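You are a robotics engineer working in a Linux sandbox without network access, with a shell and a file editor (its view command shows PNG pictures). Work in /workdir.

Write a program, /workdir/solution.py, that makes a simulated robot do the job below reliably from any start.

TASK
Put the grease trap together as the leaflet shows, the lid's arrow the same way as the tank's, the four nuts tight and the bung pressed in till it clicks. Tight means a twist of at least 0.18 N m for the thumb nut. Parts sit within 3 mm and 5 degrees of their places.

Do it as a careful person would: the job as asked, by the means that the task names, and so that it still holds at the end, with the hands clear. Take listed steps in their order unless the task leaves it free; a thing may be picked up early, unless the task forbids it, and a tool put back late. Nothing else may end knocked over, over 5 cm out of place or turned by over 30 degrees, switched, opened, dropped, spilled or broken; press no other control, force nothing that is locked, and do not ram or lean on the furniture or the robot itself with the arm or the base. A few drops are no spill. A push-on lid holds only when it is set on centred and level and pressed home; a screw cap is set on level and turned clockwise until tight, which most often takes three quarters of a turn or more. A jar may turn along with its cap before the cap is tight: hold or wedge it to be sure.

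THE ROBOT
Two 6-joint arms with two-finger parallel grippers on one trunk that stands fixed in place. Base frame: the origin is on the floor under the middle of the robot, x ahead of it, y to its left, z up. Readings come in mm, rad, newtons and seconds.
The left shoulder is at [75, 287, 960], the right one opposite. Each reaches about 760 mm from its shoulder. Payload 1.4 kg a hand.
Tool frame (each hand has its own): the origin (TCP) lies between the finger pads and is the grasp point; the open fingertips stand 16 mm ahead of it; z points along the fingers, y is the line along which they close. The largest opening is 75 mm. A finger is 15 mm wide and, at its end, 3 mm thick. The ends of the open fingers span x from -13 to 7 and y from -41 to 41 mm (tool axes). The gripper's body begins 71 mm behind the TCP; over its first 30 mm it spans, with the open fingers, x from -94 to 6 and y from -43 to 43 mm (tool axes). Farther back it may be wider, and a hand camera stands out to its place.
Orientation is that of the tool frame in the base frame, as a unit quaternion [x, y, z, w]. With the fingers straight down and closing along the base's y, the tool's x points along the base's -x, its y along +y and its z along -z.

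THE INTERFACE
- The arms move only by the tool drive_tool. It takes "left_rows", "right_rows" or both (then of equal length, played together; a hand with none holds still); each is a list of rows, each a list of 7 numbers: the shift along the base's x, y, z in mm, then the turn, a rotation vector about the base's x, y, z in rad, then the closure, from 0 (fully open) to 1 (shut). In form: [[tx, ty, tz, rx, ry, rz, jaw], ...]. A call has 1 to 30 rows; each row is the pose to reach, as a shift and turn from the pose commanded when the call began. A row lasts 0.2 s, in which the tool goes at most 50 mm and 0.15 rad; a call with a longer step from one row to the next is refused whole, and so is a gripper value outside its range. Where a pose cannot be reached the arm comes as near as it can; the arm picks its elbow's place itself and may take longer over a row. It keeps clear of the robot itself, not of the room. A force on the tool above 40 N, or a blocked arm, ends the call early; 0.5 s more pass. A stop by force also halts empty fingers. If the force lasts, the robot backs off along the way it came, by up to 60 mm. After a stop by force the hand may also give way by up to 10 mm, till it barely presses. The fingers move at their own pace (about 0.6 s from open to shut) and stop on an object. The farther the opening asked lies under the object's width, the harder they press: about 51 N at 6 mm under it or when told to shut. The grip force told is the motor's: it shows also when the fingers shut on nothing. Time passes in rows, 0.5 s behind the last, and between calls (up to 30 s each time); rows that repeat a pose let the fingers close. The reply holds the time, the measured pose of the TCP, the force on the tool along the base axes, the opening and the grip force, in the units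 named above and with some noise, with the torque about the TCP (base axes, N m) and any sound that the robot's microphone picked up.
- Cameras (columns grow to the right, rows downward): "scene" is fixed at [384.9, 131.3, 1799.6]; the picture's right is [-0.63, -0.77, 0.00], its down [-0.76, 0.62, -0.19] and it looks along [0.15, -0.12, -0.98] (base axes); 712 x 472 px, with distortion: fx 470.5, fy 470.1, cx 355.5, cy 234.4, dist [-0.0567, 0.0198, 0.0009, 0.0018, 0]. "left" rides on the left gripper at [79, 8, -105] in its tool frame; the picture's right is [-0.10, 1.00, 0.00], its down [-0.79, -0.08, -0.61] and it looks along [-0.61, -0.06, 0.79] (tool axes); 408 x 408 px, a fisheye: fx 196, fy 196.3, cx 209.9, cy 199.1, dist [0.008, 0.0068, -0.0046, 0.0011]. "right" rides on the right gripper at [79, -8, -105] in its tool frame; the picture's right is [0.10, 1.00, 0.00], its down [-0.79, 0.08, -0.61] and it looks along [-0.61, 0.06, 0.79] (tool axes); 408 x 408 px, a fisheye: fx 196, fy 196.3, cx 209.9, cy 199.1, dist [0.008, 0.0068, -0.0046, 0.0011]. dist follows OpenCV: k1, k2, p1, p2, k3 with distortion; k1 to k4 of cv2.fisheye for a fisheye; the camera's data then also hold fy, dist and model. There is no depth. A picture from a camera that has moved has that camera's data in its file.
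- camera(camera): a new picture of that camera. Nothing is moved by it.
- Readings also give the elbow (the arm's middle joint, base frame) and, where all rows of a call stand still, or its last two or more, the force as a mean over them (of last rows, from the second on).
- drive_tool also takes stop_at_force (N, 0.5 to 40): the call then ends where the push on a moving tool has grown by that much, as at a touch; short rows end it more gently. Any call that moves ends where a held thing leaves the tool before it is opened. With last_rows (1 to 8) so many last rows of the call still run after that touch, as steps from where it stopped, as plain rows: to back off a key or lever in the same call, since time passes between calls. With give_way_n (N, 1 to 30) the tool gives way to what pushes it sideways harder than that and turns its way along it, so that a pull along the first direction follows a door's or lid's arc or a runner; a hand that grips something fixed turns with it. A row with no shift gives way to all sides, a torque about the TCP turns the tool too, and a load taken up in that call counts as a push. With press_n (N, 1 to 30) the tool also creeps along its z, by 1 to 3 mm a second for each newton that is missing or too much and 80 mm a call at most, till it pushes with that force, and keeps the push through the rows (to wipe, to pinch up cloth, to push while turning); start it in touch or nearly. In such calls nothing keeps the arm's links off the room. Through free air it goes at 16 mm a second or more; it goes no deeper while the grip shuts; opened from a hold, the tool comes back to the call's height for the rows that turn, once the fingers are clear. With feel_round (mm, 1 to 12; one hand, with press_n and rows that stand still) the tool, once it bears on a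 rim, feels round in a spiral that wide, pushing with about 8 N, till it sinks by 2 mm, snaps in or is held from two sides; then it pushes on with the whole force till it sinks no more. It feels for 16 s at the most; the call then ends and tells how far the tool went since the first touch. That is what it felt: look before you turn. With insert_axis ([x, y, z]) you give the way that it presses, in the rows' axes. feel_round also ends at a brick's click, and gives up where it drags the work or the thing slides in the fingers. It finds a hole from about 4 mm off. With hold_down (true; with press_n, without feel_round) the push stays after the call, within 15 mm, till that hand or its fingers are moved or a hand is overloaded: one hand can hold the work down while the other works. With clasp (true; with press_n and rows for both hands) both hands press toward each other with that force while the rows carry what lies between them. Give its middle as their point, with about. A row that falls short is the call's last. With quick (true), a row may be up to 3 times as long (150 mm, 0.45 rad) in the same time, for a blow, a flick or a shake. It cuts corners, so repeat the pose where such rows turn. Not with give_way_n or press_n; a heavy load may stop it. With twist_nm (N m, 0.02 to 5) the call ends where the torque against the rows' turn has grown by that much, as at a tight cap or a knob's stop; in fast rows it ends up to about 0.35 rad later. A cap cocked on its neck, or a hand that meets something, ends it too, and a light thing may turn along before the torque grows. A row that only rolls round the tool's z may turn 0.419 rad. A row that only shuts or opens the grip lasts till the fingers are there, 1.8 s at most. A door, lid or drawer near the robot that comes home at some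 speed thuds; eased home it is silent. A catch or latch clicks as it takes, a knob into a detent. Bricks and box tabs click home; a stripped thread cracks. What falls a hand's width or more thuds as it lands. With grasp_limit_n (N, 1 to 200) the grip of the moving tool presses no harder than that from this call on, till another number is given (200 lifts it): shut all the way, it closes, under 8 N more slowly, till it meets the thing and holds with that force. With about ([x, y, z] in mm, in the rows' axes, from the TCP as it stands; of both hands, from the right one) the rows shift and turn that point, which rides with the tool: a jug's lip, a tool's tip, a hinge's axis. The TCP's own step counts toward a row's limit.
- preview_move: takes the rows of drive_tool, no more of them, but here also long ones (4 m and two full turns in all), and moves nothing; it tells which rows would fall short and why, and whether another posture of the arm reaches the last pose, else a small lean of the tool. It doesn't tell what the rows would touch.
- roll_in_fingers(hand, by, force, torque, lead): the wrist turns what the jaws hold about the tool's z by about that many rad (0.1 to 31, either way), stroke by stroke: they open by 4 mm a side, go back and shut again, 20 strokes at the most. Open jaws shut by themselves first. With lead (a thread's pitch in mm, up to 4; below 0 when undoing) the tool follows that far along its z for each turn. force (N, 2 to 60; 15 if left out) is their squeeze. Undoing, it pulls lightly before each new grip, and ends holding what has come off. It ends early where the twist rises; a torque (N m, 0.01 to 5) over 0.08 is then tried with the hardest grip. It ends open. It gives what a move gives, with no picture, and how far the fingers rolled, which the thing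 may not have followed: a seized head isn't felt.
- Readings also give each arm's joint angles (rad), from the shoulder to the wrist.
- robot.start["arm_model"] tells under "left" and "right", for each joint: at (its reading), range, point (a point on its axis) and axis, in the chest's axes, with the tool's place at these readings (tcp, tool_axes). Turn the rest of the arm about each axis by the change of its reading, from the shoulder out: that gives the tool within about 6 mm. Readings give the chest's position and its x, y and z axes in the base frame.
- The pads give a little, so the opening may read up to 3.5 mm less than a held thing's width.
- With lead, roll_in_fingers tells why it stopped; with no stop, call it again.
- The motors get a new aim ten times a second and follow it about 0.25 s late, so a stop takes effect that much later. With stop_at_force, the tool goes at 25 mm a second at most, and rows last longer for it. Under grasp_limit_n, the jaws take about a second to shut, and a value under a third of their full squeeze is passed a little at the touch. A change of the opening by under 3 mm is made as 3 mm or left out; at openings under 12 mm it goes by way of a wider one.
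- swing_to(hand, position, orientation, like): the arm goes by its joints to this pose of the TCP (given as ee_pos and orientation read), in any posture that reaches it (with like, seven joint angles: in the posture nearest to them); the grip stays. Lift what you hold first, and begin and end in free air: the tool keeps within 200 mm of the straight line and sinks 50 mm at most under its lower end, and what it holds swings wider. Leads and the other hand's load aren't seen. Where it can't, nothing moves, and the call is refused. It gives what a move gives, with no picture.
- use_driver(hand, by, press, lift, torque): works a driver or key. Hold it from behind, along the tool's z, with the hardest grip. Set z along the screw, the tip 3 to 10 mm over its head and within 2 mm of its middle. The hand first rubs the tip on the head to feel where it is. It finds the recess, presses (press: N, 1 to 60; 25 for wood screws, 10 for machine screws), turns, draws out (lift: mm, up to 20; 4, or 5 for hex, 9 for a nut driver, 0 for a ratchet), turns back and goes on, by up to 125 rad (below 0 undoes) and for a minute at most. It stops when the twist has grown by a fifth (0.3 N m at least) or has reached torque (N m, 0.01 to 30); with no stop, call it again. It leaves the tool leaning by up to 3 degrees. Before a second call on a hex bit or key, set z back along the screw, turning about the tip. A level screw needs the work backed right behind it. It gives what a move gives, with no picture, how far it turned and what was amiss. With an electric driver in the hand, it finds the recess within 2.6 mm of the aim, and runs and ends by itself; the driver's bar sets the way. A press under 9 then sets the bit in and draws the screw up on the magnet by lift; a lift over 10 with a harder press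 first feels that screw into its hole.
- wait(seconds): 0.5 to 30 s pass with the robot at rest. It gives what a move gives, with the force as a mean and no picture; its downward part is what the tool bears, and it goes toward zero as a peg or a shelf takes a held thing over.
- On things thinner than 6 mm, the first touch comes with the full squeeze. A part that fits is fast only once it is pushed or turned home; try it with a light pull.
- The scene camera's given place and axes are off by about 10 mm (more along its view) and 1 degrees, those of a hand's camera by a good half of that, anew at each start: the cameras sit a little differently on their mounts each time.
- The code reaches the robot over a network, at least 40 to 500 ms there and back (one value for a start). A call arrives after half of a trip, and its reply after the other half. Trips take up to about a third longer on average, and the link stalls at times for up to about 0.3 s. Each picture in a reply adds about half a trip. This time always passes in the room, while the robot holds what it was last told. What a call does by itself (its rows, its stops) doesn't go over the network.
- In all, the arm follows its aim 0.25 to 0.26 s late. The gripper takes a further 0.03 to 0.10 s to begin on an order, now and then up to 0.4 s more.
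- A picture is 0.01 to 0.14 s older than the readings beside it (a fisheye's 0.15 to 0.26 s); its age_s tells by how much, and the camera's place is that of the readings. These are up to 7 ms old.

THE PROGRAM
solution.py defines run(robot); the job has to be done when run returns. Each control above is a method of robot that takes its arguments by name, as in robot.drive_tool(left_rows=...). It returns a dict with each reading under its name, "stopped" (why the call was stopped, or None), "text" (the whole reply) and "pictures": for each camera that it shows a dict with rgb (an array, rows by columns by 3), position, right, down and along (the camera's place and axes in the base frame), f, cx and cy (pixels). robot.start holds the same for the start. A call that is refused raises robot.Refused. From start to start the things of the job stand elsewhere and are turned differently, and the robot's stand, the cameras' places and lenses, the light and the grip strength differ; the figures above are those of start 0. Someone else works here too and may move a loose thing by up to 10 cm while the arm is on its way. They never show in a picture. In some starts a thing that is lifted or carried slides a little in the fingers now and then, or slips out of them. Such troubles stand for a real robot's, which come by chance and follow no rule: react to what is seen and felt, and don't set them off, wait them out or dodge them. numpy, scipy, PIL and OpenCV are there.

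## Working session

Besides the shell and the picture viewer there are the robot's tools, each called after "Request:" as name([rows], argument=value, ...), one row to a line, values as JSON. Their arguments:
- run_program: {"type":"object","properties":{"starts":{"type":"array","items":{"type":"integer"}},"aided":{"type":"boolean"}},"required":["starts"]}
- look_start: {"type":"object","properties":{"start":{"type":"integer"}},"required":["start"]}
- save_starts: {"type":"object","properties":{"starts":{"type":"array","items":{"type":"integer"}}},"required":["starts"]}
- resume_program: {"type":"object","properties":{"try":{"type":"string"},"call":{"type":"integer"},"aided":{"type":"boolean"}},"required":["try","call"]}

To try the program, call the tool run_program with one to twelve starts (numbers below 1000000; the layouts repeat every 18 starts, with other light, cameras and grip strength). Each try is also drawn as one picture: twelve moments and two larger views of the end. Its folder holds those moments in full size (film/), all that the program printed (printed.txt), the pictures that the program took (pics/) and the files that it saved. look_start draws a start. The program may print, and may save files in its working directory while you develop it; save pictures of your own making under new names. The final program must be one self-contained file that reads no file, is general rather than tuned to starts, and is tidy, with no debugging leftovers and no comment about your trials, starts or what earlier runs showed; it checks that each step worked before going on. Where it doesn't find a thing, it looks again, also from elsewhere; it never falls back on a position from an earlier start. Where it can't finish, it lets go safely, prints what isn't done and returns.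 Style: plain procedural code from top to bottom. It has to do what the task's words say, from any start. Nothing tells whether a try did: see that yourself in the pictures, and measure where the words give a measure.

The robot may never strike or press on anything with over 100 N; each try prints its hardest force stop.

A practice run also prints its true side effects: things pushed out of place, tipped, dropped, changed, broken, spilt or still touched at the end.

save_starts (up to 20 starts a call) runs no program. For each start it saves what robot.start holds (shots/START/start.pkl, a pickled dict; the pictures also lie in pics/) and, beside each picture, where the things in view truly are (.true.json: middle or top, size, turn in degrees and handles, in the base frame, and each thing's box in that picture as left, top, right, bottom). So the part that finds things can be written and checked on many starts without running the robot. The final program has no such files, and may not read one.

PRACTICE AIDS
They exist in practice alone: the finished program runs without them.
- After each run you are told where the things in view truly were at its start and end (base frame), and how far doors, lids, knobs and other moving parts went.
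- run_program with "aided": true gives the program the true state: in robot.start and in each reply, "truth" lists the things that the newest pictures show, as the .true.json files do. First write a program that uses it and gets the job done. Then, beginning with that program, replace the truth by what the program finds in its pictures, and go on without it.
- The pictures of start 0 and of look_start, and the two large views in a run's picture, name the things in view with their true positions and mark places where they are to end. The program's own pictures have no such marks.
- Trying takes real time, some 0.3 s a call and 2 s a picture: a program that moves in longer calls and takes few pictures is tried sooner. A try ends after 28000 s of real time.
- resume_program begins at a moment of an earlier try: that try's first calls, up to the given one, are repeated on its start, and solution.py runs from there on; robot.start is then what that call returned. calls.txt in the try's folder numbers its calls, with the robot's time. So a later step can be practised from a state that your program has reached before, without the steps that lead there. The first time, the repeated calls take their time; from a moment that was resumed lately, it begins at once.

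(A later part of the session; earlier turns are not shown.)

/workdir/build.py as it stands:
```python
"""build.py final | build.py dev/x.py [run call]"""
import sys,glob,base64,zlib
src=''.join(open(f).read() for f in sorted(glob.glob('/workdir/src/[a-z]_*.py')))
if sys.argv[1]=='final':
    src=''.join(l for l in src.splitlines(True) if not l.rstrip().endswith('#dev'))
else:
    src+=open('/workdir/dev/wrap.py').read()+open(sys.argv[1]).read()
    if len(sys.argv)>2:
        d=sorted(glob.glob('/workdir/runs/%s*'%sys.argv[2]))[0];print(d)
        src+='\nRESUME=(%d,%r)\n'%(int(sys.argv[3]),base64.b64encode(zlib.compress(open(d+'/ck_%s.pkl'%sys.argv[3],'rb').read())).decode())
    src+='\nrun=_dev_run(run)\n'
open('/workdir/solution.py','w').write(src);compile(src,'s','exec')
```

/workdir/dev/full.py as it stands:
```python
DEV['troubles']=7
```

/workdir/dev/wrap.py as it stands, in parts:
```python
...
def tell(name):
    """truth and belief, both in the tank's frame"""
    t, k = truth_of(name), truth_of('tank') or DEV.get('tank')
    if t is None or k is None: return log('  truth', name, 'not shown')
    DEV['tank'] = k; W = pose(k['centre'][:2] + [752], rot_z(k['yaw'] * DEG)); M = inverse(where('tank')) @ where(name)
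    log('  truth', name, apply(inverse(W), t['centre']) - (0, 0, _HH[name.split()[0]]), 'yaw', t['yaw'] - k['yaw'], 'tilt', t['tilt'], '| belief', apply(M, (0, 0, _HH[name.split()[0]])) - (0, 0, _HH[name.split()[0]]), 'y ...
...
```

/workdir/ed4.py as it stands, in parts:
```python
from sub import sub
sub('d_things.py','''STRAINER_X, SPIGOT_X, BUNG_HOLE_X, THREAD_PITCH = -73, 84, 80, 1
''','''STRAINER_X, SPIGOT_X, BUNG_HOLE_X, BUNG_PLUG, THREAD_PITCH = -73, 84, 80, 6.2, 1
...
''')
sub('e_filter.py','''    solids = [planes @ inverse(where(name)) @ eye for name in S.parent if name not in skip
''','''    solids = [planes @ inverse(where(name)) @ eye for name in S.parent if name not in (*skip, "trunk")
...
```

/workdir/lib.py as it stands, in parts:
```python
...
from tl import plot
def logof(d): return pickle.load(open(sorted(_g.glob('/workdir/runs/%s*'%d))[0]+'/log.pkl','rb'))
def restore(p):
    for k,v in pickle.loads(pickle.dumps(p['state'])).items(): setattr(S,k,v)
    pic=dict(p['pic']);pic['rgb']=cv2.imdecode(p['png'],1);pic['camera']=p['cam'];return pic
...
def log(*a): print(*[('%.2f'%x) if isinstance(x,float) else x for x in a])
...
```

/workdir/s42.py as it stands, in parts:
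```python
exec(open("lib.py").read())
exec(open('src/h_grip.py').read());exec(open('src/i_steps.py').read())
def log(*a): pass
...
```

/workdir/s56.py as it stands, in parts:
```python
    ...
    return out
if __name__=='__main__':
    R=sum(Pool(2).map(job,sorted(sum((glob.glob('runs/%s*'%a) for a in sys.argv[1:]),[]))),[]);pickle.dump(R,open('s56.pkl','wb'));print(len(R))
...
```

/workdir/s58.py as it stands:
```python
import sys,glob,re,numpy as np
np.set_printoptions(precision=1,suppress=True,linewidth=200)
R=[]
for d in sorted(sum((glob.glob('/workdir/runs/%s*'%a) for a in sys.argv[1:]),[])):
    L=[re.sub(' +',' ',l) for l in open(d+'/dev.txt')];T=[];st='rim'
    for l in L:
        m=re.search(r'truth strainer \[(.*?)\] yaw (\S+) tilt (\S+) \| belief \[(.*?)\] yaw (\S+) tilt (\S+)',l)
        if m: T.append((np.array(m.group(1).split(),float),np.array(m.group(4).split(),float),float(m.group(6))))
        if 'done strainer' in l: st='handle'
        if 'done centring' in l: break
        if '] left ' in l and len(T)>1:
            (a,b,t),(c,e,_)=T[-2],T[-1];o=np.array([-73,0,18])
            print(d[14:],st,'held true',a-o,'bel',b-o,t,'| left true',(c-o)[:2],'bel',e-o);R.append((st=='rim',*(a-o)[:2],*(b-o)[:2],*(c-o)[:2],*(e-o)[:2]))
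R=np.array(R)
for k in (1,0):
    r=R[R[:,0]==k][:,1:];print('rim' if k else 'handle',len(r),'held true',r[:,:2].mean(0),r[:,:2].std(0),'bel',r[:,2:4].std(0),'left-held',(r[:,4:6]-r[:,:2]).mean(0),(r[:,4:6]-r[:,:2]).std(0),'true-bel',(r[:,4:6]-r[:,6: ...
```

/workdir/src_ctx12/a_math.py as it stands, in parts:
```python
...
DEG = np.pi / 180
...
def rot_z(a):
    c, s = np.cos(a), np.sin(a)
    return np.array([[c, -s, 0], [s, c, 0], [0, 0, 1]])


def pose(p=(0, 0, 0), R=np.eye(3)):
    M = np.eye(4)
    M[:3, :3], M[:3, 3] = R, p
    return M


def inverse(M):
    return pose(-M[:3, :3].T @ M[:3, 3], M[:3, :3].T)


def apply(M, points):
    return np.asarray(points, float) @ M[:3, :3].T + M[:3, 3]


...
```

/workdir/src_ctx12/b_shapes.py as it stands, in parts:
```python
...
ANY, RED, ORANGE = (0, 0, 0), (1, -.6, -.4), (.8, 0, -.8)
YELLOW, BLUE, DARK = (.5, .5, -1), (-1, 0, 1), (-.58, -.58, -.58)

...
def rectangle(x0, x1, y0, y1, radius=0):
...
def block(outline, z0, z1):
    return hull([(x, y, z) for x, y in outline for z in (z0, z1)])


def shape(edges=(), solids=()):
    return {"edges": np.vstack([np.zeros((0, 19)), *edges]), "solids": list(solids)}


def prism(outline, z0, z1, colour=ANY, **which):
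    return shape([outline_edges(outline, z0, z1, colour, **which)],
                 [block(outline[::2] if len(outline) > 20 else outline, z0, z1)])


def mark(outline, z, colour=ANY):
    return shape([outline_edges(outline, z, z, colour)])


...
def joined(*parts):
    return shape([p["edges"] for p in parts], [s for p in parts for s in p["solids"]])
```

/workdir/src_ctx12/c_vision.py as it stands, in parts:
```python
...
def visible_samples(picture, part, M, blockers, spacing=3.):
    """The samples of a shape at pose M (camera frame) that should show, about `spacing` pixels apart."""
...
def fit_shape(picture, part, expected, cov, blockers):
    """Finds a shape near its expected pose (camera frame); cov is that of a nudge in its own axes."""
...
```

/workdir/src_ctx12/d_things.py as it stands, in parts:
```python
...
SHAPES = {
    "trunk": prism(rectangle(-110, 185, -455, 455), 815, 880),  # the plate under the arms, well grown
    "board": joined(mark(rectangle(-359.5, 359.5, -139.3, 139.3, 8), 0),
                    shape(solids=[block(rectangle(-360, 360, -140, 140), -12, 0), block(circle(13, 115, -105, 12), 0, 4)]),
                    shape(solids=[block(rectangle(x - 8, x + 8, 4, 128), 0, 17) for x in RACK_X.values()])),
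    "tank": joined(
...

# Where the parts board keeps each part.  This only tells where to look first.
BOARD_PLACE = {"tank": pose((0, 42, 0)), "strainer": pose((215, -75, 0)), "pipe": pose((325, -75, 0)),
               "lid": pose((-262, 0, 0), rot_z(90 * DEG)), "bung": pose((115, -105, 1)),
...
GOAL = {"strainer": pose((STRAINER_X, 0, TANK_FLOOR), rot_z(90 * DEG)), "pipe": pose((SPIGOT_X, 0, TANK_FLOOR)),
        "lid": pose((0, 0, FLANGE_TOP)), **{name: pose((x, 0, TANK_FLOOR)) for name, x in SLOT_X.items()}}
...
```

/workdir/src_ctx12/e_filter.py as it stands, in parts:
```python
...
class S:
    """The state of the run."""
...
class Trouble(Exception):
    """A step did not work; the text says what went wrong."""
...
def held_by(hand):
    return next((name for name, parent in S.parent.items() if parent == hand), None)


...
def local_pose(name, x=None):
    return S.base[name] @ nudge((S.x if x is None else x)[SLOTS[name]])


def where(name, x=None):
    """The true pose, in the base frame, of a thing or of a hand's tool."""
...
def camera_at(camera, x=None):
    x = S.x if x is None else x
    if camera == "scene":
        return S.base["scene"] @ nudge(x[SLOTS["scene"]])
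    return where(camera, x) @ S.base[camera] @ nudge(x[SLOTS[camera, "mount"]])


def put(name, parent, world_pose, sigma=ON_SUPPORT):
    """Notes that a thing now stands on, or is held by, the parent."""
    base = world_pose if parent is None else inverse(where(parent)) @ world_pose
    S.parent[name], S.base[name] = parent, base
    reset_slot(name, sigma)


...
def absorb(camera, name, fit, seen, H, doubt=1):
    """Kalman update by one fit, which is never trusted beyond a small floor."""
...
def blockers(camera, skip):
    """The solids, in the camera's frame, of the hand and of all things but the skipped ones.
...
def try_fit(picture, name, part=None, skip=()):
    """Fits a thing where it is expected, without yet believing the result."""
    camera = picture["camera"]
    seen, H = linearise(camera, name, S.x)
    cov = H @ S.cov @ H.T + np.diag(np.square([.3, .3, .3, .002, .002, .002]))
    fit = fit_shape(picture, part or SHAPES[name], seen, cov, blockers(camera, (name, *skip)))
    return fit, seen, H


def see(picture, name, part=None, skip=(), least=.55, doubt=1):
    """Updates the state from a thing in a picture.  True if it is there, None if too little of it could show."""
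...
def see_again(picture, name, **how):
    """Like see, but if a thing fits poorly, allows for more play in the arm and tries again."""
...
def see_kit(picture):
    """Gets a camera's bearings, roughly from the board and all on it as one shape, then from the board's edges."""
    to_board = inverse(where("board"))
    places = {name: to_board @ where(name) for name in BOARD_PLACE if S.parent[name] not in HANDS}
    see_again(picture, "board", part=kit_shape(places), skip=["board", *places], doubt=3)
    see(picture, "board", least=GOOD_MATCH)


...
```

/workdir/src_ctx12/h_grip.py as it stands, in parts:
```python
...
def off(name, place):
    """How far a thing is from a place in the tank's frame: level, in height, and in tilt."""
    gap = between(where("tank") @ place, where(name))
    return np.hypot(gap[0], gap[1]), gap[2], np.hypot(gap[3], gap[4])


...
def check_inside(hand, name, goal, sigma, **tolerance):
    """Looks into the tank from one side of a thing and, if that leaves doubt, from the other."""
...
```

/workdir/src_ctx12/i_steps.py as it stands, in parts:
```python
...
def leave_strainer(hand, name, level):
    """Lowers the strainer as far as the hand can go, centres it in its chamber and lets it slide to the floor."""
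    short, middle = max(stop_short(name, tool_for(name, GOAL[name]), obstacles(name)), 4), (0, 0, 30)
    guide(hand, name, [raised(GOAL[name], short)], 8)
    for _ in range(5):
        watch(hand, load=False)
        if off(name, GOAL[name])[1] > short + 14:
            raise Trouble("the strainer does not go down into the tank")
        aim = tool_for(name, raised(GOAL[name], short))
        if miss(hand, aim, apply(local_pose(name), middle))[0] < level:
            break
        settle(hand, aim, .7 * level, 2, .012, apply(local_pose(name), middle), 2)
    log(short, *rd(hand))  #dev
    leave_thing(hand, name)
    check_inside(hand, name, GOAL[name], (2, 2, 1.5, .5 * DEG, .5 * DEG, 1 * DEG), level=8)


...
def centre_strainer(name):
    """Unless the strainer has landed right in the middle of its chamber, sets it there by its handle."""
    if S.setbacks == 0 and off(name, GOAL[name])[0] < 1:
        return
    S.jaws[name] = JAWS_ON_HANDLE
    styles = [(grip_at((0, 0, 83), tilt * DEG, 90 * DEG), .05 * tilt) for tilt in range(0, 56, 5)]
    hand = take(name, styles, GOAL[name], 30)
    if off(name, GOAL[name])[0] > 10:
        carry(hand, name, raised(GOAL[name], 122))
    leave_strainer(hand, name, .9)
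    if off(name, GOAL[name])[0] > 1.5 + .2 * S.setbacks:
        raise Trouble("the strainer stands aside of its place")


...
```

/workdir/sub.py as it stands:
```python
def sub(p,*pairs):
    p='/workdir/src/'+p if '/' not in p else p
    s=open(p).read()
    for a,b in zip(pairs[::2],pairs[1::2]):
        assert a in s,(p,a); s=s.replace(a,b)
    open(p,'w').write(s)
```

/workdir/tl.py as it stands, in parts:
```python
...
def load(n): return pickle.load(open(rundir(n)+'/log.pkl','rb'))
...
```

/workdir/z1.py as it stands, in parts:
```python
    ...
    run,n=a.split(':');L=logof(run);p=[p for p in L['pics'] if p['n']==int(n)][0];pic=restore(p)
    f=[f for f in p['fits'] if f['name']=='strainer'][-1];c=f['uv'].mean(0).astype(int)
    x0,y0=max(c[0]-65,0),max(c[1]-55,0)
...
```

View /workdir/v/a.png

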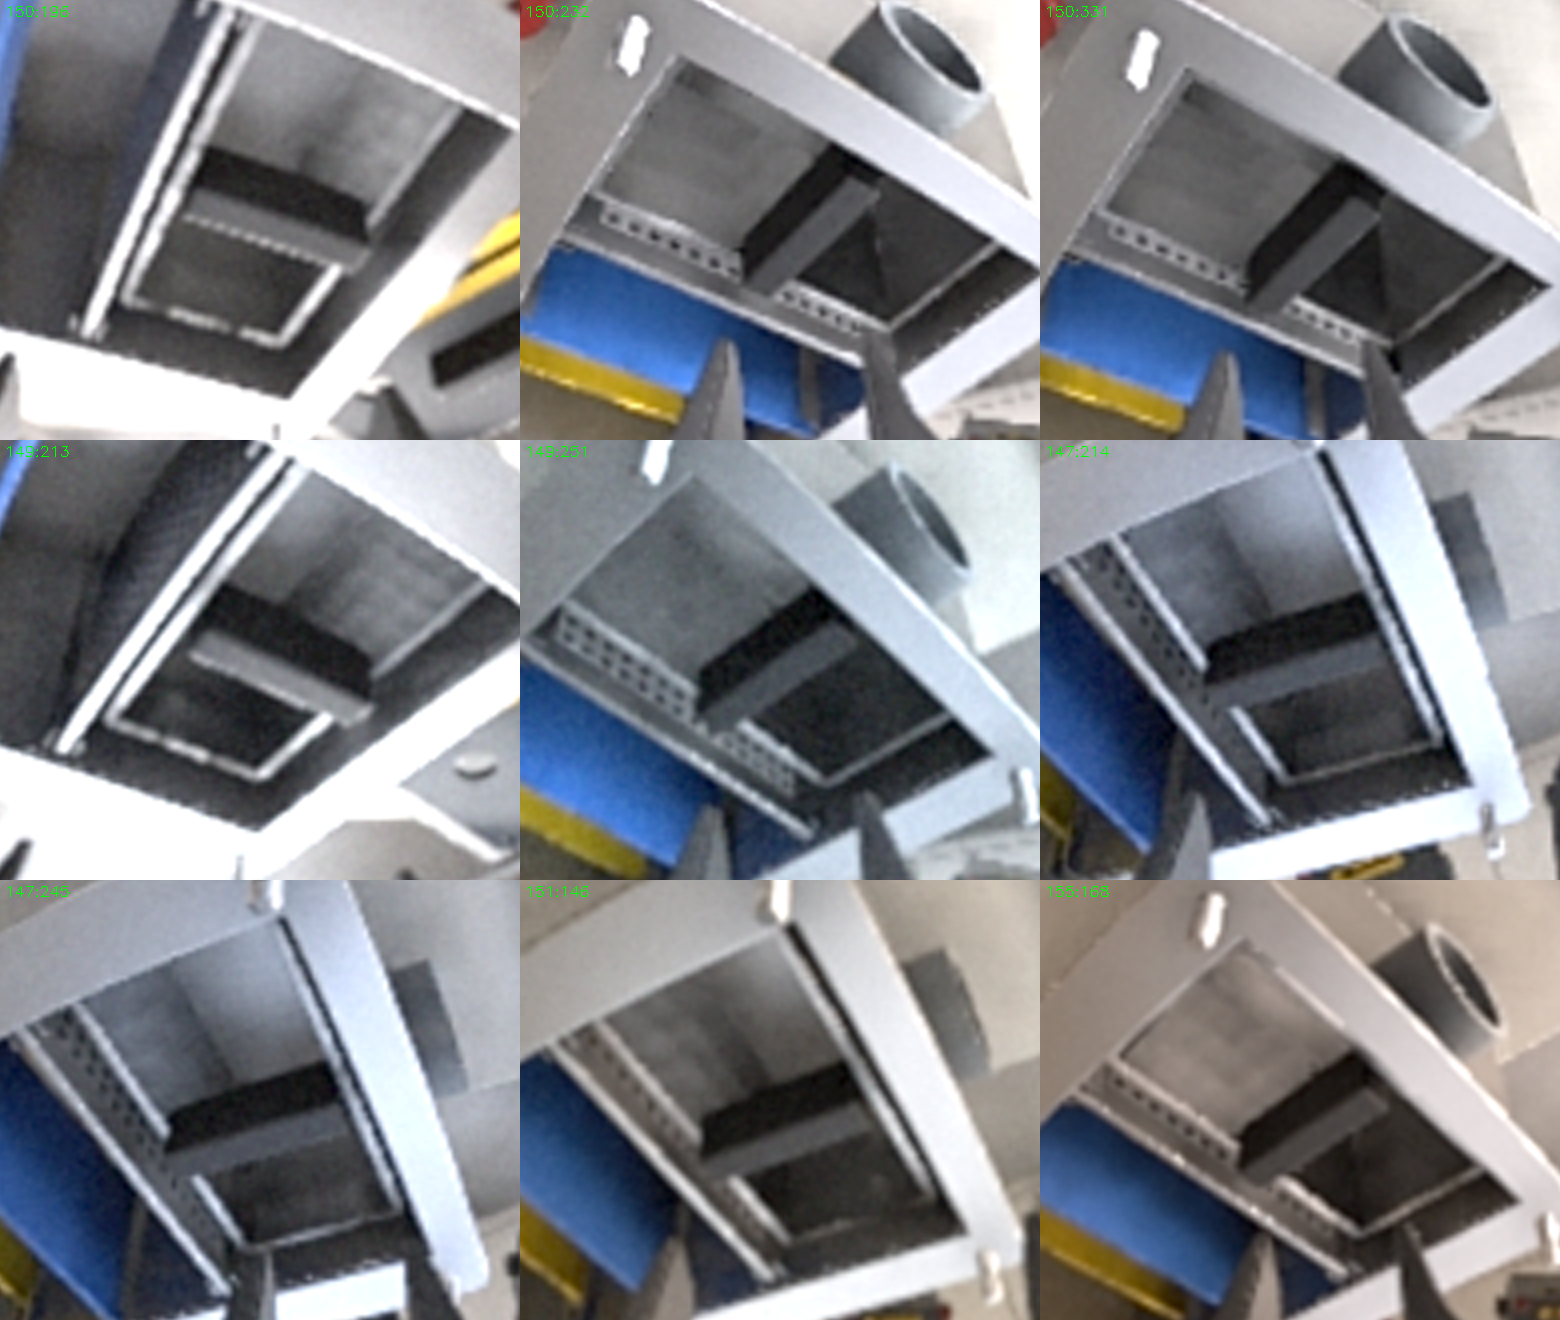

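```bash
cd /workdir && cat > s60.py <<'E'
"""collect pictures with the strainer standing in the tank"""
from lib import *
import glob,pickle,sys
out=[]
for d in sorted(sum((glob.glob('/workdir/runs/%s*'%a) for a in sys.argv[1:]),[])):
    try: L=pickle.load(open(d+'/log.pkl','rb'))
    except Exception: continue
    for p in L['pics']:
        st=p['state']
        if p['cam']=='scene' or st['parent'].get('strainer')!='tank' or st['parent'].get('lid')!='board' or not p['truth']: continue
        t=[t for t in p['truth'] if 'strainer' in t['name']];k=[t for t in p['truth'] if 'tank' in t['name']]
        if not t or not k: continue
        W=pose(k[0]['centre'][:2]+[752],rot_z(k[0]['yaw']*DEG));c=apply(inverse(W),t[0]['centre'])-(-73,0,64)
        if abs(c[2])>1 or t[0]['tilt']>0: continue
        names=[f['name'] for f in p['fits']]
        if 'tank' not in names: continue
        pic=restore(p)
        if 'board' in names: see_kit(pic)
        see_again(pic,'tank')
        eye=(inverse(where('tank'))@camera_at(p['cam']))[:3,3]
        put('strainer','tank',where('tank')@GOAL['strainer'],(2.5,2.5,.2,.1*DEG,.1*DEG,1.5*DEG))
        n=len(visible_samples(pic,SHAPES['strainer'],inverse(camera_at(p['cam']))@where('strainer'),blockers(p['cam'],('strainer',)))['ids'])
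        if n<40: continue
        state={k:getattr(S,k) for k in st}
        out.append(dict(run=d[14:],n=p['n'],cam=p['cam'],pic=p['pic'],png=p['png'],state=pickle.loads(pickle.dumps(state)),true=c[:2],eye=eye,check=names[:2]==['tank','strainer'] and S.opening[p['cam']]>20 and eye[2]>215,held=held_by(p['cam']),count=n))
    print(d[14:],len(out),flush=True)
pickle.dump(out,open('/workdir/strainer_set.pkl','wb'))
E
time python3 s60.py 049 058 | tail -3
```

```text
058_start153 153
058_start154 160
058_start155 173
real	2m9.670s
user	4m1.855s
sys	0m2.837s
```

```bash
cd /workdir && cat > s61.py <<'E'
from lib import *
import pickle,sys
np.set_printoptions(precision=1,suppress=True,linewidth=200)
D=pickle.load(open('strainer_set.pkl','rb'))
LIGHT=(.58,.58,.58)
sol=shape(solids=SHAPES['strainer']['solids'])
def top(a=57.6,b=28.6,w=2.5,hc=ANY,hw=5.8,hl=25.5,ht=91.5,up=True):
    return joined(mark(rectangle(-a,a,-b,b),78,LIGHT),mark(rectangle(-a+w,a-w,-b+w,b-w)[::-1],78,LIGHT),shape(solids=[block(rectangle(-57.6,57.6,-28.6,28.6),0,78)]),
        prism(rectangle(-hw,hw,-hl,hl),78,ht,hc,bottom=False,upright=up))
def rimonly(a=57.6,b=28.6,w=2.5): return joined(mark(rectangle(-a,a,-b,b),78,LIGHT),mark(rectangle(-a+w,a-w,-b+w,b-w)[::-1],78,LIGHT),sol)
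V={'old':(SHAPES['strainer'],1.5,.5),'oldz':(SHAPES['strainer'],.2,.1),'pol':(top(),.2,.1),'poldark':(top(hc=DARK),.2,.1),'rim':(rimonly(),.2,.1),'rimwide':(rimonly(58.,29.,3.3),.2,.1)}
if __name__=='__main__':
  R={}
  for v in sys.argv[1:]:
    part,z,t=V[v];E=[]
    for p in D:
        pic=restore(p);put('strainer','tank',where('tank')@GOAL['strainer'],(2.2,2.2,z,t*DEG,t*DEG,1*DEG))
        fit,seen,H=try_fit(pic,'strainer',part)
        if fit: absorb(pic['camera'],'strainer',fit,seen,H)
        b=local_pose('strainer')[:3,3]-(-73,0,18);E.append((*(b[:2]-p['true']),b[2],fit['match'] if fit else 0,fit['count'] if fit else 0))
    E=np.array(E);R[v]=E;ck=np.array([p['check'] for p in D])
    for nm,m in (('check',ck),('other',~ck)):
        e=E[m];r=np.hypot(e[:,0],e[:,1]);print(v,nm,m.sum(),'mean',e[:,:3].mean(0).round(2),'sd %.2f %.2f'%tuple(e[:,:2].std(0)),'>2: %d >3: %d'%((r>2).sum(),(r>3).sum()),'match %.2f min %.2f'%(e[:,3].mean(),e[:,3].min()),flush=True)
    pickle.dump(E,open('/tmp/E_%s.pkl'%v,'wb'))
E
export OMP_NUM_THREADS=1 OPENBLAS_NUM_THREADS=1; (python3 s61.py old oldz pol > /tmp/a.txt &  python3 s61.py poldark rim rimwide > /tmp/b.txt; wait); cat /tmp/a.txt /tmp/b.txt
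```

```text
old check 51 mean [-0.3  0.4  1.4] sd 1.36 1.01 >2: 10 >3: 5 match 0.84 min 0.80
old other 122 mean [-0.5  0.5  1.1] sd 1.51 0.84 >2: 29 >3: 16 match 0.82 min 0.75
oldz check 51 mean [-0.2  1.1  0.1] sd 1.14 0.76 >2: 14 >3: 2 match 0.83 min 0.76
oldz other 122 mean [-0.4  0.3  0.2] sd 1.66 0.78 >2: 40 >3: 12 match 0.81 min 0.73
pol check 51 mean [0.2 0.8 0.1] sd 0.60 0.75 >2: 6 >3: 0 match 0.83 min 0.71
pol other 122 mean [-0.1  0.3  0.2] sd 0.78 0.71 >2: 5 >3: 0 match 0.82 min 0.69
poldark check 51 mean [0.2 0.8 0.1] sd 0.60 0.80 >2: 6 >3: 0 match 0.76 min 0.64
poldark other 122 mean [-0.1  0.3  0.2] sd 0.82 0.69 >2: 6 >3: 0 match 0.80 min 0.71
rim check 51 mean [0.3 0.8 0.1] sd 0.63 0.83 >2: 7 >3: 0 match 0.84 min 0.67
rim other 122 mean [-0.   0.4  0.1] sd 0.82 0.69 >2: 4 >3: 0 match 0.83 min 0.68
rimwide check 51 mean [0.1 0.6 0.1] sd 0.63 0.87 >2: 4 >3: 0 match 0.86 min 0.68
rimwide other 122 mean [-0.1  0.4  0.1] sd 0.78 0.68 >2: 3 >3: 0 match 0.84 min 0.61
```

```bash
cd /workdir && cat > s62.py <<'E'
from s61 import *
def top2(h=78,a=57.6,b=28.6,w=2.5,hw=5.8,hl=25.5,ht=91.5):
    return joined(mark(rectangle(-a,a,-b,b),h,LIGHT),mark(rectangle(-a+w,a-w,-b+w,b-w)[::-1],h,LIGHT),shape(solids=[block(rectangle(-57.6,57.6,-28.6,28.6),0,h)]),
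        prism(rectangle(-hw,hw,-hl,hl),h,ht,bottom=False))
for v in sys.argv[1:]:
    part=eval('top2(%s)'%v);E=[]
    for p in D:
        pic=restore(p);put('strainer','tank',where('tank')@GOAL['strainer'],(2.2,2.2,.2,.1*DEG,.1*DEG,1*DEG))
        fit,seen,H=try_fit(pic,'strainer',part)
        if fit: absorb(pic['camera'],'strainer',fit,seen,H)
        b=local_pose('strainer')[:3,3]-(-73,0,18);E.append((*(b[:2]-p['true']),b[2],fit['match'] if fit else 0,fit['score'] if fit else 0))
    E=np.array(E);ck=np.array([p['check'] for p in D]);s=v
    for nm,m in (('check',ck),('other',~ck)):
        e=E[m];r=np.hypot(e[:,0],e[:,1]);s+=' | %s mean %.2f %.2f %.2f sd %.2f %.2f >2: %d m %.3f sc %.1f'%(nm,*e[:,:3].mean(0),*e[:,:2].std(0),(r>2).sum(),e[:,3].mean(),e[:,4].mean())
    print(s,flush=True)
    pickle.dump(E,open('/tmp/E_%s.pkl'%v,'wb'))
E
export OMP_NUM_THREADS=1 OPENBLAS_NUM_THREADS=1; (python3 s62.py "h=78,a=58,b=29,w=3.3" "h=79,a=58,b=29,w=3.3" "h=80,a=58,b=29,w=3.3"  "h=80,a=58,b=29,w=3.3,ht=92" > /tmp/a.txt &  python3 s62.py "h=79,a=58,b=29,w=3.3,ht=92" "h=79,a=58,b=29,w=3.3,ht=92,hw=6,hl=26" "h=79,a=58,b=29,w=3.3,ht=92,hw=6,hl=28" "h=79,a=58.6,b=29,w=3.3,ht=92,hw=6,hl=26" > /tmp/b.txt; wait); cat /tmp/a.txt /tmp/b.txt; cat shots/0/pics/*scene*.true.json | python3 -c "
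import json,sys
d=json.load(sys.stdin);d=d if isinstance(d,list) else d.get('things',d)
print([t for t in d if 'strainer' in t['name']])"
```

```text
h=78,a=58,b=29,w=3.3 | check mean 0.12 0.73 0.09 sd 0.63 0.80 >2: 4 m 0.844 sc 50.5 | other mean -0.12 0.32 0.16 sd 0.80 0.69 >2: 5 m 0.830 sc 46.8
h=79,a=58,b=29,w=3.3 | check mean -0.17 0.45 0.04 sd 0.66 0.84 >2: 1 m 0.842 sc 49.9 | other mean -0.59 0.28 0.02 sd 0.65 0.63 >2: 1 m 0.825 sc 47.6
h=80,a=58,b=29,w=3.3 | check mean -0.46 0.20 -0.01 sd 0.78 0.89 >2: 2 m 0.832 sc 46.8 | other mean -1.14 0.21 -0.13 sd 0.88 0.60 >2: 25 m 0.814 sc 45.2
h=80,a=58,b=29,w=3.3,ht=92 | check mean -0.47 0.04 -0.01 sd 0.78 0.83 >2: 1 m 0.839 sc 48.2 | other mean -1.11 0.19 -0.13 sd 0.87 0.58 >2: 22 m 0.820 sc 45.8
h=79,a=58,b=29,w=3.3,ht=92 | check mean -0.17 0.31 0.04 sd 0.66 0.79 >2: 1 m 0.845 sc 50.4 | other mean -0.60 0.26 0.01 sd 0.65 0.60 >2: 1 m 0.829 sc 48.2
h=79,a=58,b=29,w=3.3,ht=92,hw=6,hl=26 | check mean -0.17 0.34 0.03 sd 0.66 0.80 >2: 1 m 0.842 sc 50.0 | other mean -0.58 0.26 0.01 sd 0.66 0.62 >2: 2 m 0.827 sc 47.9
h=79,a=58,b=29,w=3.3,ht=92,hw=6,hl=28 | check mean -0.16 0.30 0.03 sd 0.65 0.81 >2: 1 m 0.833 sc 47.6 | other mean -0.60 0.31 0.00 sd 0.66 0.60 >2: 3 m 0.815 sc 45.8
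h=79,a=58.6,b=29,w=3.3,ht=92,hw=6,hl=26 | check mean -0.08 0.33 -0.01 sd 0.64 0.75 >2: 0 m 0.840 sc 48.6 | other mean -0.04 0.17 -0.14 sd 0.75 0.63 >2: 4 m 0.824 sc 45.5
[{'name': 'crumb strainer', 'centre': [438.0, -290.0, 798.0], 'size': [58.0, 116.0, 92.0], 'yaw': -3.0, 'tilt': 0, 'foot_top_z': [752.0, 844.0], 'box': [455, 169, 515, 227]}]
```

```bash
cd /workdir && python3 - <<'E'
from sub import sub
sub('b_shapes.py','''YELLOW, BLUE, DARK = (.5, .5, -1), (-1, 0, 1), (-.58, -.58, -.58)''','''YELLOW, BLUE, DARK, LIGHT = (.5, .5, -1), (-1, 0, 1), (-.58, -.58, -.58), (.58, .58, .58)''')
sub('d_things.py','''
# Where the parts board keeps''','''# Down in the dark tank, only the strainer's bright rim and its handle show.
SHAPES_IN_TANK = {"strainer": joined(
    mark(rectangle(-58.2, 58.2, -29, 29), 78.7, LIGHT), mark(rectangle(-54.9, 54.9, -25.7, 25.7)[::-1], 78.7, LIGHT),
    shape(solids=[block(rectangle(-57.6, 57.6, -28.6, 28.6), 0, 78.7)]),
    prism(rectangle(-5.8, 5.8, -25.5, 25.5), 78.7, 92, bottom=False))}

# Where the parts board keeps''')
sub('e_filter.py','''    fit = fit_shape(picture, part or SHAPES[name], seen, cov, blockers(camera, (name, *skip)))
''','''    part = part or S.parent[name] == "tank" and SHAPES_IN_TANK.get(name) or SHAPES[name]
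    fit = fit_shape(picture, part, seen, cov, blockers(camera, (name, *skip)))
''')
sub('i_steps.py','''    check_inside(hand, name, GOAL[name], (2, 2, 1.5, .5 * DEG, .5 * DEG, 1 * DEG), level=8)
''','''    check_inside(hand, name, GOAL[name], (2.2, 2.2, 1.5, .5 * DEG, .5 * DEG, 1 * DEG), level=8)
    put(name, "tank", where("tank") @ GOAL[name], (2.2, 2.2, .2, .1 * DEG, .1 * DEG, 1 * DEG))
    if not see(S.picture, name):
        raise Trouble("the strainer does not stand on the tank's floor")
    tell(name)  #dev
    log("measured", np.array(off(name, GOAL[name])))  #dev
''','''    if S.setbacks == 0 and off(name, GOAL[name])[0] < 1:
''','''    if S.setbacks == 0 and off(name, GOAL[name])[0] < 1.2:
''','''> 1.5 + .2 * S.setbacks:''','''> 1.4 + .15 * S.setbacks:''')
E
cat src/f_motion.py src/a_math.py
```

```text
# ---------------------------------------------------------------- room for the hand

def solid_table(name):
    solids = SHAPES[name]["solids"]
    corners = SHAPES[name]["edges"][:, :3]
    return (np.vstack(solids), np.cumsum([0] + [len(s) for s in solids[:-1]]),
            corners.min(0) - (40, 40, 60), corners.max(0) + 60)


SOLID_TABLES = {name: solid_table(name) for name in SHAPES}
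TABLE_BELOW_BOARD = 12


def obstacles(*skip):
    """The things that stand about, each with the pose that takes the base frame into its own."""
    return {name: inverse(where(name)) for name in S.parent if name not in skip and S.parent[name] not in HANDS}


def distance(points, scene):
    """How near the points come to the things of a scene or to the table; 40 stands for far."""
    nearest = min(40, points[:, 2].min() - S.table)
    for name, to_own in scene.items():
        planes, first, low, high = SOLID_TABLES[name]
        own = apply(to_own, points)
        own = own[((own > low) & (own < high)).all(1)]
        if len(own):
            depth = np.maximum.reduceat(own @ planes[:, :3].T + planes[:, 3], first, axis=1)
            nearest = min(nearest, depth.min())
    return nearest


def fingers_at(opening):
    one = FINGER_POINTS + (0, opening / 2, 0)
    return np.vstack([one, one * (1, -1, 1)])


def hand_points(hand):
    """Points on the hand and on what it holds, in the tool's frame."""
    name = held_by(hand)
    load = [apply(local_pose(name), SHAPES[name]["edges"][::3, :3])] if name else []
    return np.vstack([fingers_at(S.opening[hand]), BODY_POINTS, *load])


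def reach_margin(hand, tool):
    """Positive if the arm reaches the pose with room to spare; roughly in mm."""
    q, stretch = true_joints(hand, tool)
    q = q - S.x[SLOTS[hand, "offset"]]
    wrist = apply(tool, (-44, 0, -166.3)) - shoulder(hand)
    return min(505 - stretch, stretch - 130, 200 * (np.minimum(q - JOINT_LOW, JOINT_HIGH - q).min() - .07),
               np.hypot(wrist[0], wrist[1]) - 130)


def leaned_into_reach(hand, tool):
    """The pose itself, or else the pose leaned about the TCP as little as the arm needs."""
    across = np.cross(unit((tool[:3, 3] - shoulder(hand)) * (1, 1, 0)), UP)
    for degrees in sorted(np.arange(-60, 61, 1.5), key=abs):
        leaned = pose(tool[:3, 3], nudge(np.r_[0, 0, 0, across * degrees * DEG])[:3, :3] @ tool[:3, :3])
        if reach_margin(hand, leaned) >= -4:
            return leaned
    raise Trouble(f"the {hand} arm does not reach {tool[:3, 3].round()}")


def raised(tool, height):
    return pose(height * UP) @ tool


# ---------------------------------------------------------------- moving

def wanted_joints(hand, tool):
    """The readings that the joints will have when the tool truly is at the pose."""
    q = true_joints(hand, tool)[0]
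    return q - joint_error(hand, q - S.x[SLOTS[hand, "offset"]], S.x, 0)


def closure(opening):
    return float(np.clip(1 - opening / FULL_OPENING, 0, 1))


def drive(hand, commands, jaws=None, **options):
    """Sends one row for each commanded set of joint angles, and more where the steps are too long."""
    jaws = [S.jaw[hand]] * len(commands) if jaws is None else jaws
    steps, last, pace = [], arm_joints(hand, S.aim[hand])[0], 3 if options.get("quick") else 1
    for q, jaw in zip(commands, jaws):
        q = np.clip(q, JOINT_LOW + (.01, .01, .3, .01, .01, .01), JOINT_HIGH - .01)
        gap = between(arm_chain(hand, last)[0], arm_chain(hand, q)[0])
        size = max(np.linalg.norm(gap[:3]) / 44, np.linalg.norm(gap[3:]) / .135, abs(q - last).max() / .25)
        count = int(size / pace) + 1
        steps += [(arm_chain(hand, last + (q - last) * k / count)[0], jaw) for k in range(1, count + 1)]
        last = q
    while steps:
        start, rows = S.aim[hand], []
        while steps and len(rows) < 30 and np.linalg.norm(between(start, steps[0][0])[3:]) < 2.8:
            aim, jaw = steps.pop(0)
            shift, turn = aim[:3, 3] - start[:3, 3], turn_vector(aim[:3, :3] @ start[:3, :3].T)
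            rows.append([float(v) for v in (*shift, *turn, jaw)])
        try:
            reply = S.robot.drive_tool(**{hand + "_rows": rows}, **options)
        except S.robot.Refused as refusal:
            raise Trouble(f"a move was refused: {refusal}")
        S.aim[hand], S.jaw[hand] = aim, jaw
        take_reply(reply)
        if reply["stopped"]:
            S.aim[hand] = arm_chain(hand, S.q[hand])[0]
            raise Trouble(f"the {hand} arm was stopped: {reply['stopped']}")


def lead(hand, q):
    """How far the command must lie beyond the joints q to bear the load."""
    return -load_torque(hand, q) / STIFFNESS


def line(start, end, step):
    """Poses from start (left out) to end, with steps of at most `step` mm at the fingers or the wrist."""
    shift, turn = end[:3, 3] - start[:3, 3], turn_vector(end[:3, :3] @ start[:3, :3].T)
    count = int(max(np.linalg.norm(shift), 300 * np.linalg.norm(turn)) / step) + 1
    return [pose(start[:3, 3] + shift * f, nudge(np.r_[0, 0, 0, turn * f])[:3, :3] @ start[:3, :3])
            for f in np.arange(1, count + 1) / count]


def commands_along(hand, poses, start=None):
    """Joint commands that lead each joint by its friction in the way that it is going."""
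    q = S.q[hand] if start is None else start
    drag = np.clip(trailing(hand) / FRICTION, -1, 1) * (start is None)
    commands = []
    for tool in poses:
        q, before = wanted_joints(hand, tool), q
        drag = np.clip(drag + (q - before) / .003, -1, 1)
        commands.append(q + lead(hand, q) + (.9 * FRICTION - S.x[SLOTS[hand, "backlash"]]) * drag)
    return commands


def move(hand, tool, step=20, opening=None):
    """Goes straight to a pose, easing in at the end."""
    if opening is not None:
        S.jaw[hand] = closure(opening)
    poses = line(where(hand), tool, step)
    if len(poses) > 1:
        poses[-1:] = line(poses[-2], tool, step * .55)
    drive(hand, commands_along(hand, poses))


def miss(hand, tool, point=(0, 0, 0)):
    """How far a point of the tool is from where the pose would have it: level, in height, in angle."""
    now = where(hand)
    gap = apply(tool, point) - apply(now, point)
    return np.hypot(gap[0], gap[1]), abs(gap[2]), np.linalg.norm(between(now, tool)[3:])


def correction(J, gap):
    """The error to be expected, and the joints' turns, if a gap is closed with the joints whose columns J holds."""
    thrift = np.diag(1 / np.array([.02, .012, .012, .03, .03, .03]) ** 2)
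    need = np.linalg.solve(J.T @ J + thrift, J.T @ gap)
    return np.sum((J @ need - gap) ** 2) + np.sum((J * JERK) ** 2) + need @ thrift @ need, need


def settle(hand, tool, level=1., height=2., angle=.02, point=(0, 0, 0), tries=4):
    """Corrects the joints, against their friction, till a point of the tool is near enough to its aim."""
    for _ in range(tries):
        if (np.array(miss(hand, tool, point)) <= (level, height, angle)).all():
            return True
        q, now = S.q[hand], where(hand)
        trust = 1 / np.array([level, level, height, angle, angle, angle])
        gap = np.r_[apply(tool, point) - apply(now, point), turn_vector(tool[:3, :3] @ now[:3, :3].T)] * trust
        J = arm_jacobian(hand, q, apply(now, point)) * trust[:, None]
        need = min((correction(J * used, gap) for used in JOINT_SETS), key=lambda option: option[0])[1]
        way = np.sign(need)
        lag, slack = trailing(hand), S.x[SLOTS[hand, "backlash"]] * (np.tanh(S.lag[hand] / .003) - way)
        drag = np.where(abs(need) > .001, way * np.clip(way * lag, .8 * FRICTION, 2.5 * FRICTION) + slack, .8 * lag)
        drive(hand, [q + need + lead(hand, q) + drag])
    return bool((np.array(miss(hand, tool, point)) <= (level, height, angle)).all())


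def arc(hand, start, end, step):
    """Poses from start to end that swing round the arm's base."""
    centre = shoulder(hand) * (1, 1, 0)
    a, b = (heading(M[:3, 3] - centre) for M in (start, end))
    flat = [pose(R=rot_z(-angle)) @ pose(-centre) @ M for angle, M in ((a, start), (b, end))]
    rolls = [SIDE[hand] * arm_joints(hand, M)[0][5] for M in (start, end)]
    flat = [M @ pose(R=rot_z(roll)) for M, roll in zip(flat, rolls)]
    span = max(np.linalg.norm(end[:3, 3] - start[:3, 3]), 300 * np.linalg.norm(between(start, end)[3:]),
               300 * abs(rolls[1] - rolls[0]))
    count, turn = int(span / step) + 1, between(*flat)[3:]
    return [pose(centre, rot_z(a + f * (b - a)))
            @ pose(flat[0][:3, 3] * (1 - f) + flat[1][:3, 3] * f, flat[0][:3, :3])
            @ nudge(np.r_[0, 0, 0, turn * f]) @ pose(R=rot_z(-rolls[0] * (1 - f) - rolls[1] * f))
            for f in np.arange(1, count + 1) / count]


def way_through(poses, step):
    return [M for a, b in zip(poses, poses[1:]) if np.linalg.norm(between(a, b)) > 1 for M in line(a, b, step)]


def out_from_under(hand, tool, points):
    """The pose shifted outward as far as it takes for the hand's points to rise past the robot's trunk."""
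    away = unit((tool[:3, 3] - shoulder(hand)) * (1, 1, 0))
    column = np.vstack([apply(raised(tool, height), points) for height in range(0, 121, 40)])
    shift = next((s for s in range(0, 100, 5) if distance(column + s * away, {"trunk": np.eye(4)}) > 8), 0)
    return pose(shift * away) @ tool


def travel(hand, tool, opening=None, step=30):
    """Goes to a pose by the lowest way, up, across and down, that leaves room around hand and load."""
    start, scene, points = where(hand), obstacles(), hand_points(hand)
    if opening is not None:
        points = np.vstack([points, fingers_at(opening)])
    first, last = (out_from_under(hand, M, points) for M in (start, tool))
    for rise in range(0, 261, 20):
        top = min(start[2, 3], tool[2, 3]) + rise
        a, b = (raised(M, max(top - M[2, 3], 0)) for M in (first, last))
        across = [leaned_into_reach(hand, M) for M in arc(hand, a, b, step)]
        room = [distance(apply(M, points), scene) for M in across]
        ends = [distance(apply(M, points), scene) - 3 for M in (first, last)]
        gone = [np.array([np.linalg.norm(between(end, M) * (1, 1, 1, 150, 150, 150)) for M in across])
                for end in (a, b)]
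        if (room >= np.minimum(28, np.minimum(ends[0] + .4 * gone[0], ends[1] + .4 * gone[1]))).all():
            break
    else:
        raise Trouble(f"no free way for the {hand} hand")
    up, down = way_through([start, first, a], step * .7), way_through([b, last, tool], step * .7)
    poses = [leaned_into_reach(hand, M) for M in up] + across + [leaned_into_reach(hand, M) for M in down]
    if len(poses) > 1:
        poses[-1:] = line(poses[-2], poses[-1], step * .4)
    jaws = [S.jaw[hand] if opening is None or k < len(up) else closure(opening) for k in range(len(poses))]
    drive(hand, commands_along(hand, poses), jaws)


def set_jaws(hand, opening, force=None):
    """Opens or shuts the fingers where the hand stands."""
    options = {} if force is None else {"grasp_limit_n": force}
    drive(hand, [arm_joints(hand, S.aim[hand])[0]] * 2, [closure(opening)] * 2, **options)

"""Assembles the grease trap: screen, baffle, weir, strainer, pipe, lid, four thumb nuts, bung.

Lengths are in mm, angles in rad, poses are 4 x 4 matrices.  Every thing is found by fitting the
edges of its known shape to the pictures.  One Kalman filter holds the poses of the things and the
errors of the arms and cameras, so each picture also makes the next move more exact.
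"""
from itertools import product

import cv2
import numpy as np
from scipy.ndimage import gaussian_filter1d
from scipy.spatial import ConvexHull
from scipy.spatial.transform import Rotation

DEG = np.pi / 180
UP = np.array([0., 0., 1.])
RANDOM = np.random.default_rng(1)


# ---------------------------------------------------------------- poses

def rot_x(a):
    c, s = np.cos(a), np.sin(a)
    return np.array([[1, 0, 0], [0, c, -s], [0, s, c]])


def rot_y(a):
    c, s = np.cos(a), np.sin(a)
    return np.array([[c, 0, s], [0, 1, 0], [-s, 0, c]])


def rot_z(a):
    c, s = np.cos(a), np.sin(a)
    return np.array([[c, -s, 0], [s, c, 0], [0, 0, 1]])


def pose(p=(0, 0, 0), R=np.eye(3)):
    M = np.eye(4)
    M[:3, :3], M[:3, 3] = R, p
    return M


def inverse(M):
    return pose(-M[:3, :3].T @ M[:3, 3], M[:3, :3].T)


def apply(M, points):
    return np.asarray(points, float) @ M[:3, :3].T + M[:3, 3]


def nudge(v):
    """The pose that shifts by v[:3] and turns by the rotation vector v[3:]."""
    return pose(v[:3], cv2.Rodrigues(np.array(v[3:6], float))[0])


def turn_vector(R):
    return Rotation.from_matrix(R).as_rotvec()


def between(A, B):
    """The nudge, in the axes of A, that takes A to B."""
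    M = inverse(A) @ B
    return np.r_[M[:3, 3], turn_vector(M[:3, :3])]


def unit(v):
    return v / (np.linalg.norm(v, axis=-1, keepdims=True) + 1e-12)


def heading(v):
    return np.arctan2(v[1], v[0])
```

```bash
cd /workdir && python3 build.py dev/full.py && python3 - <<'E'
import re
s=open('s58.py').read()
s=s.replace("""        if '] left ' in l and len(T)>1:
            (a,b,t),(c,e,_)=T[-2],T[-1]""","""        if '] measured ' in l and len(T)>2:
            (a,b,t),(c,e,_)=T[-3],T[-1]""")
open('s58.py','w').write(s)
E
```

```text
(no output)
```

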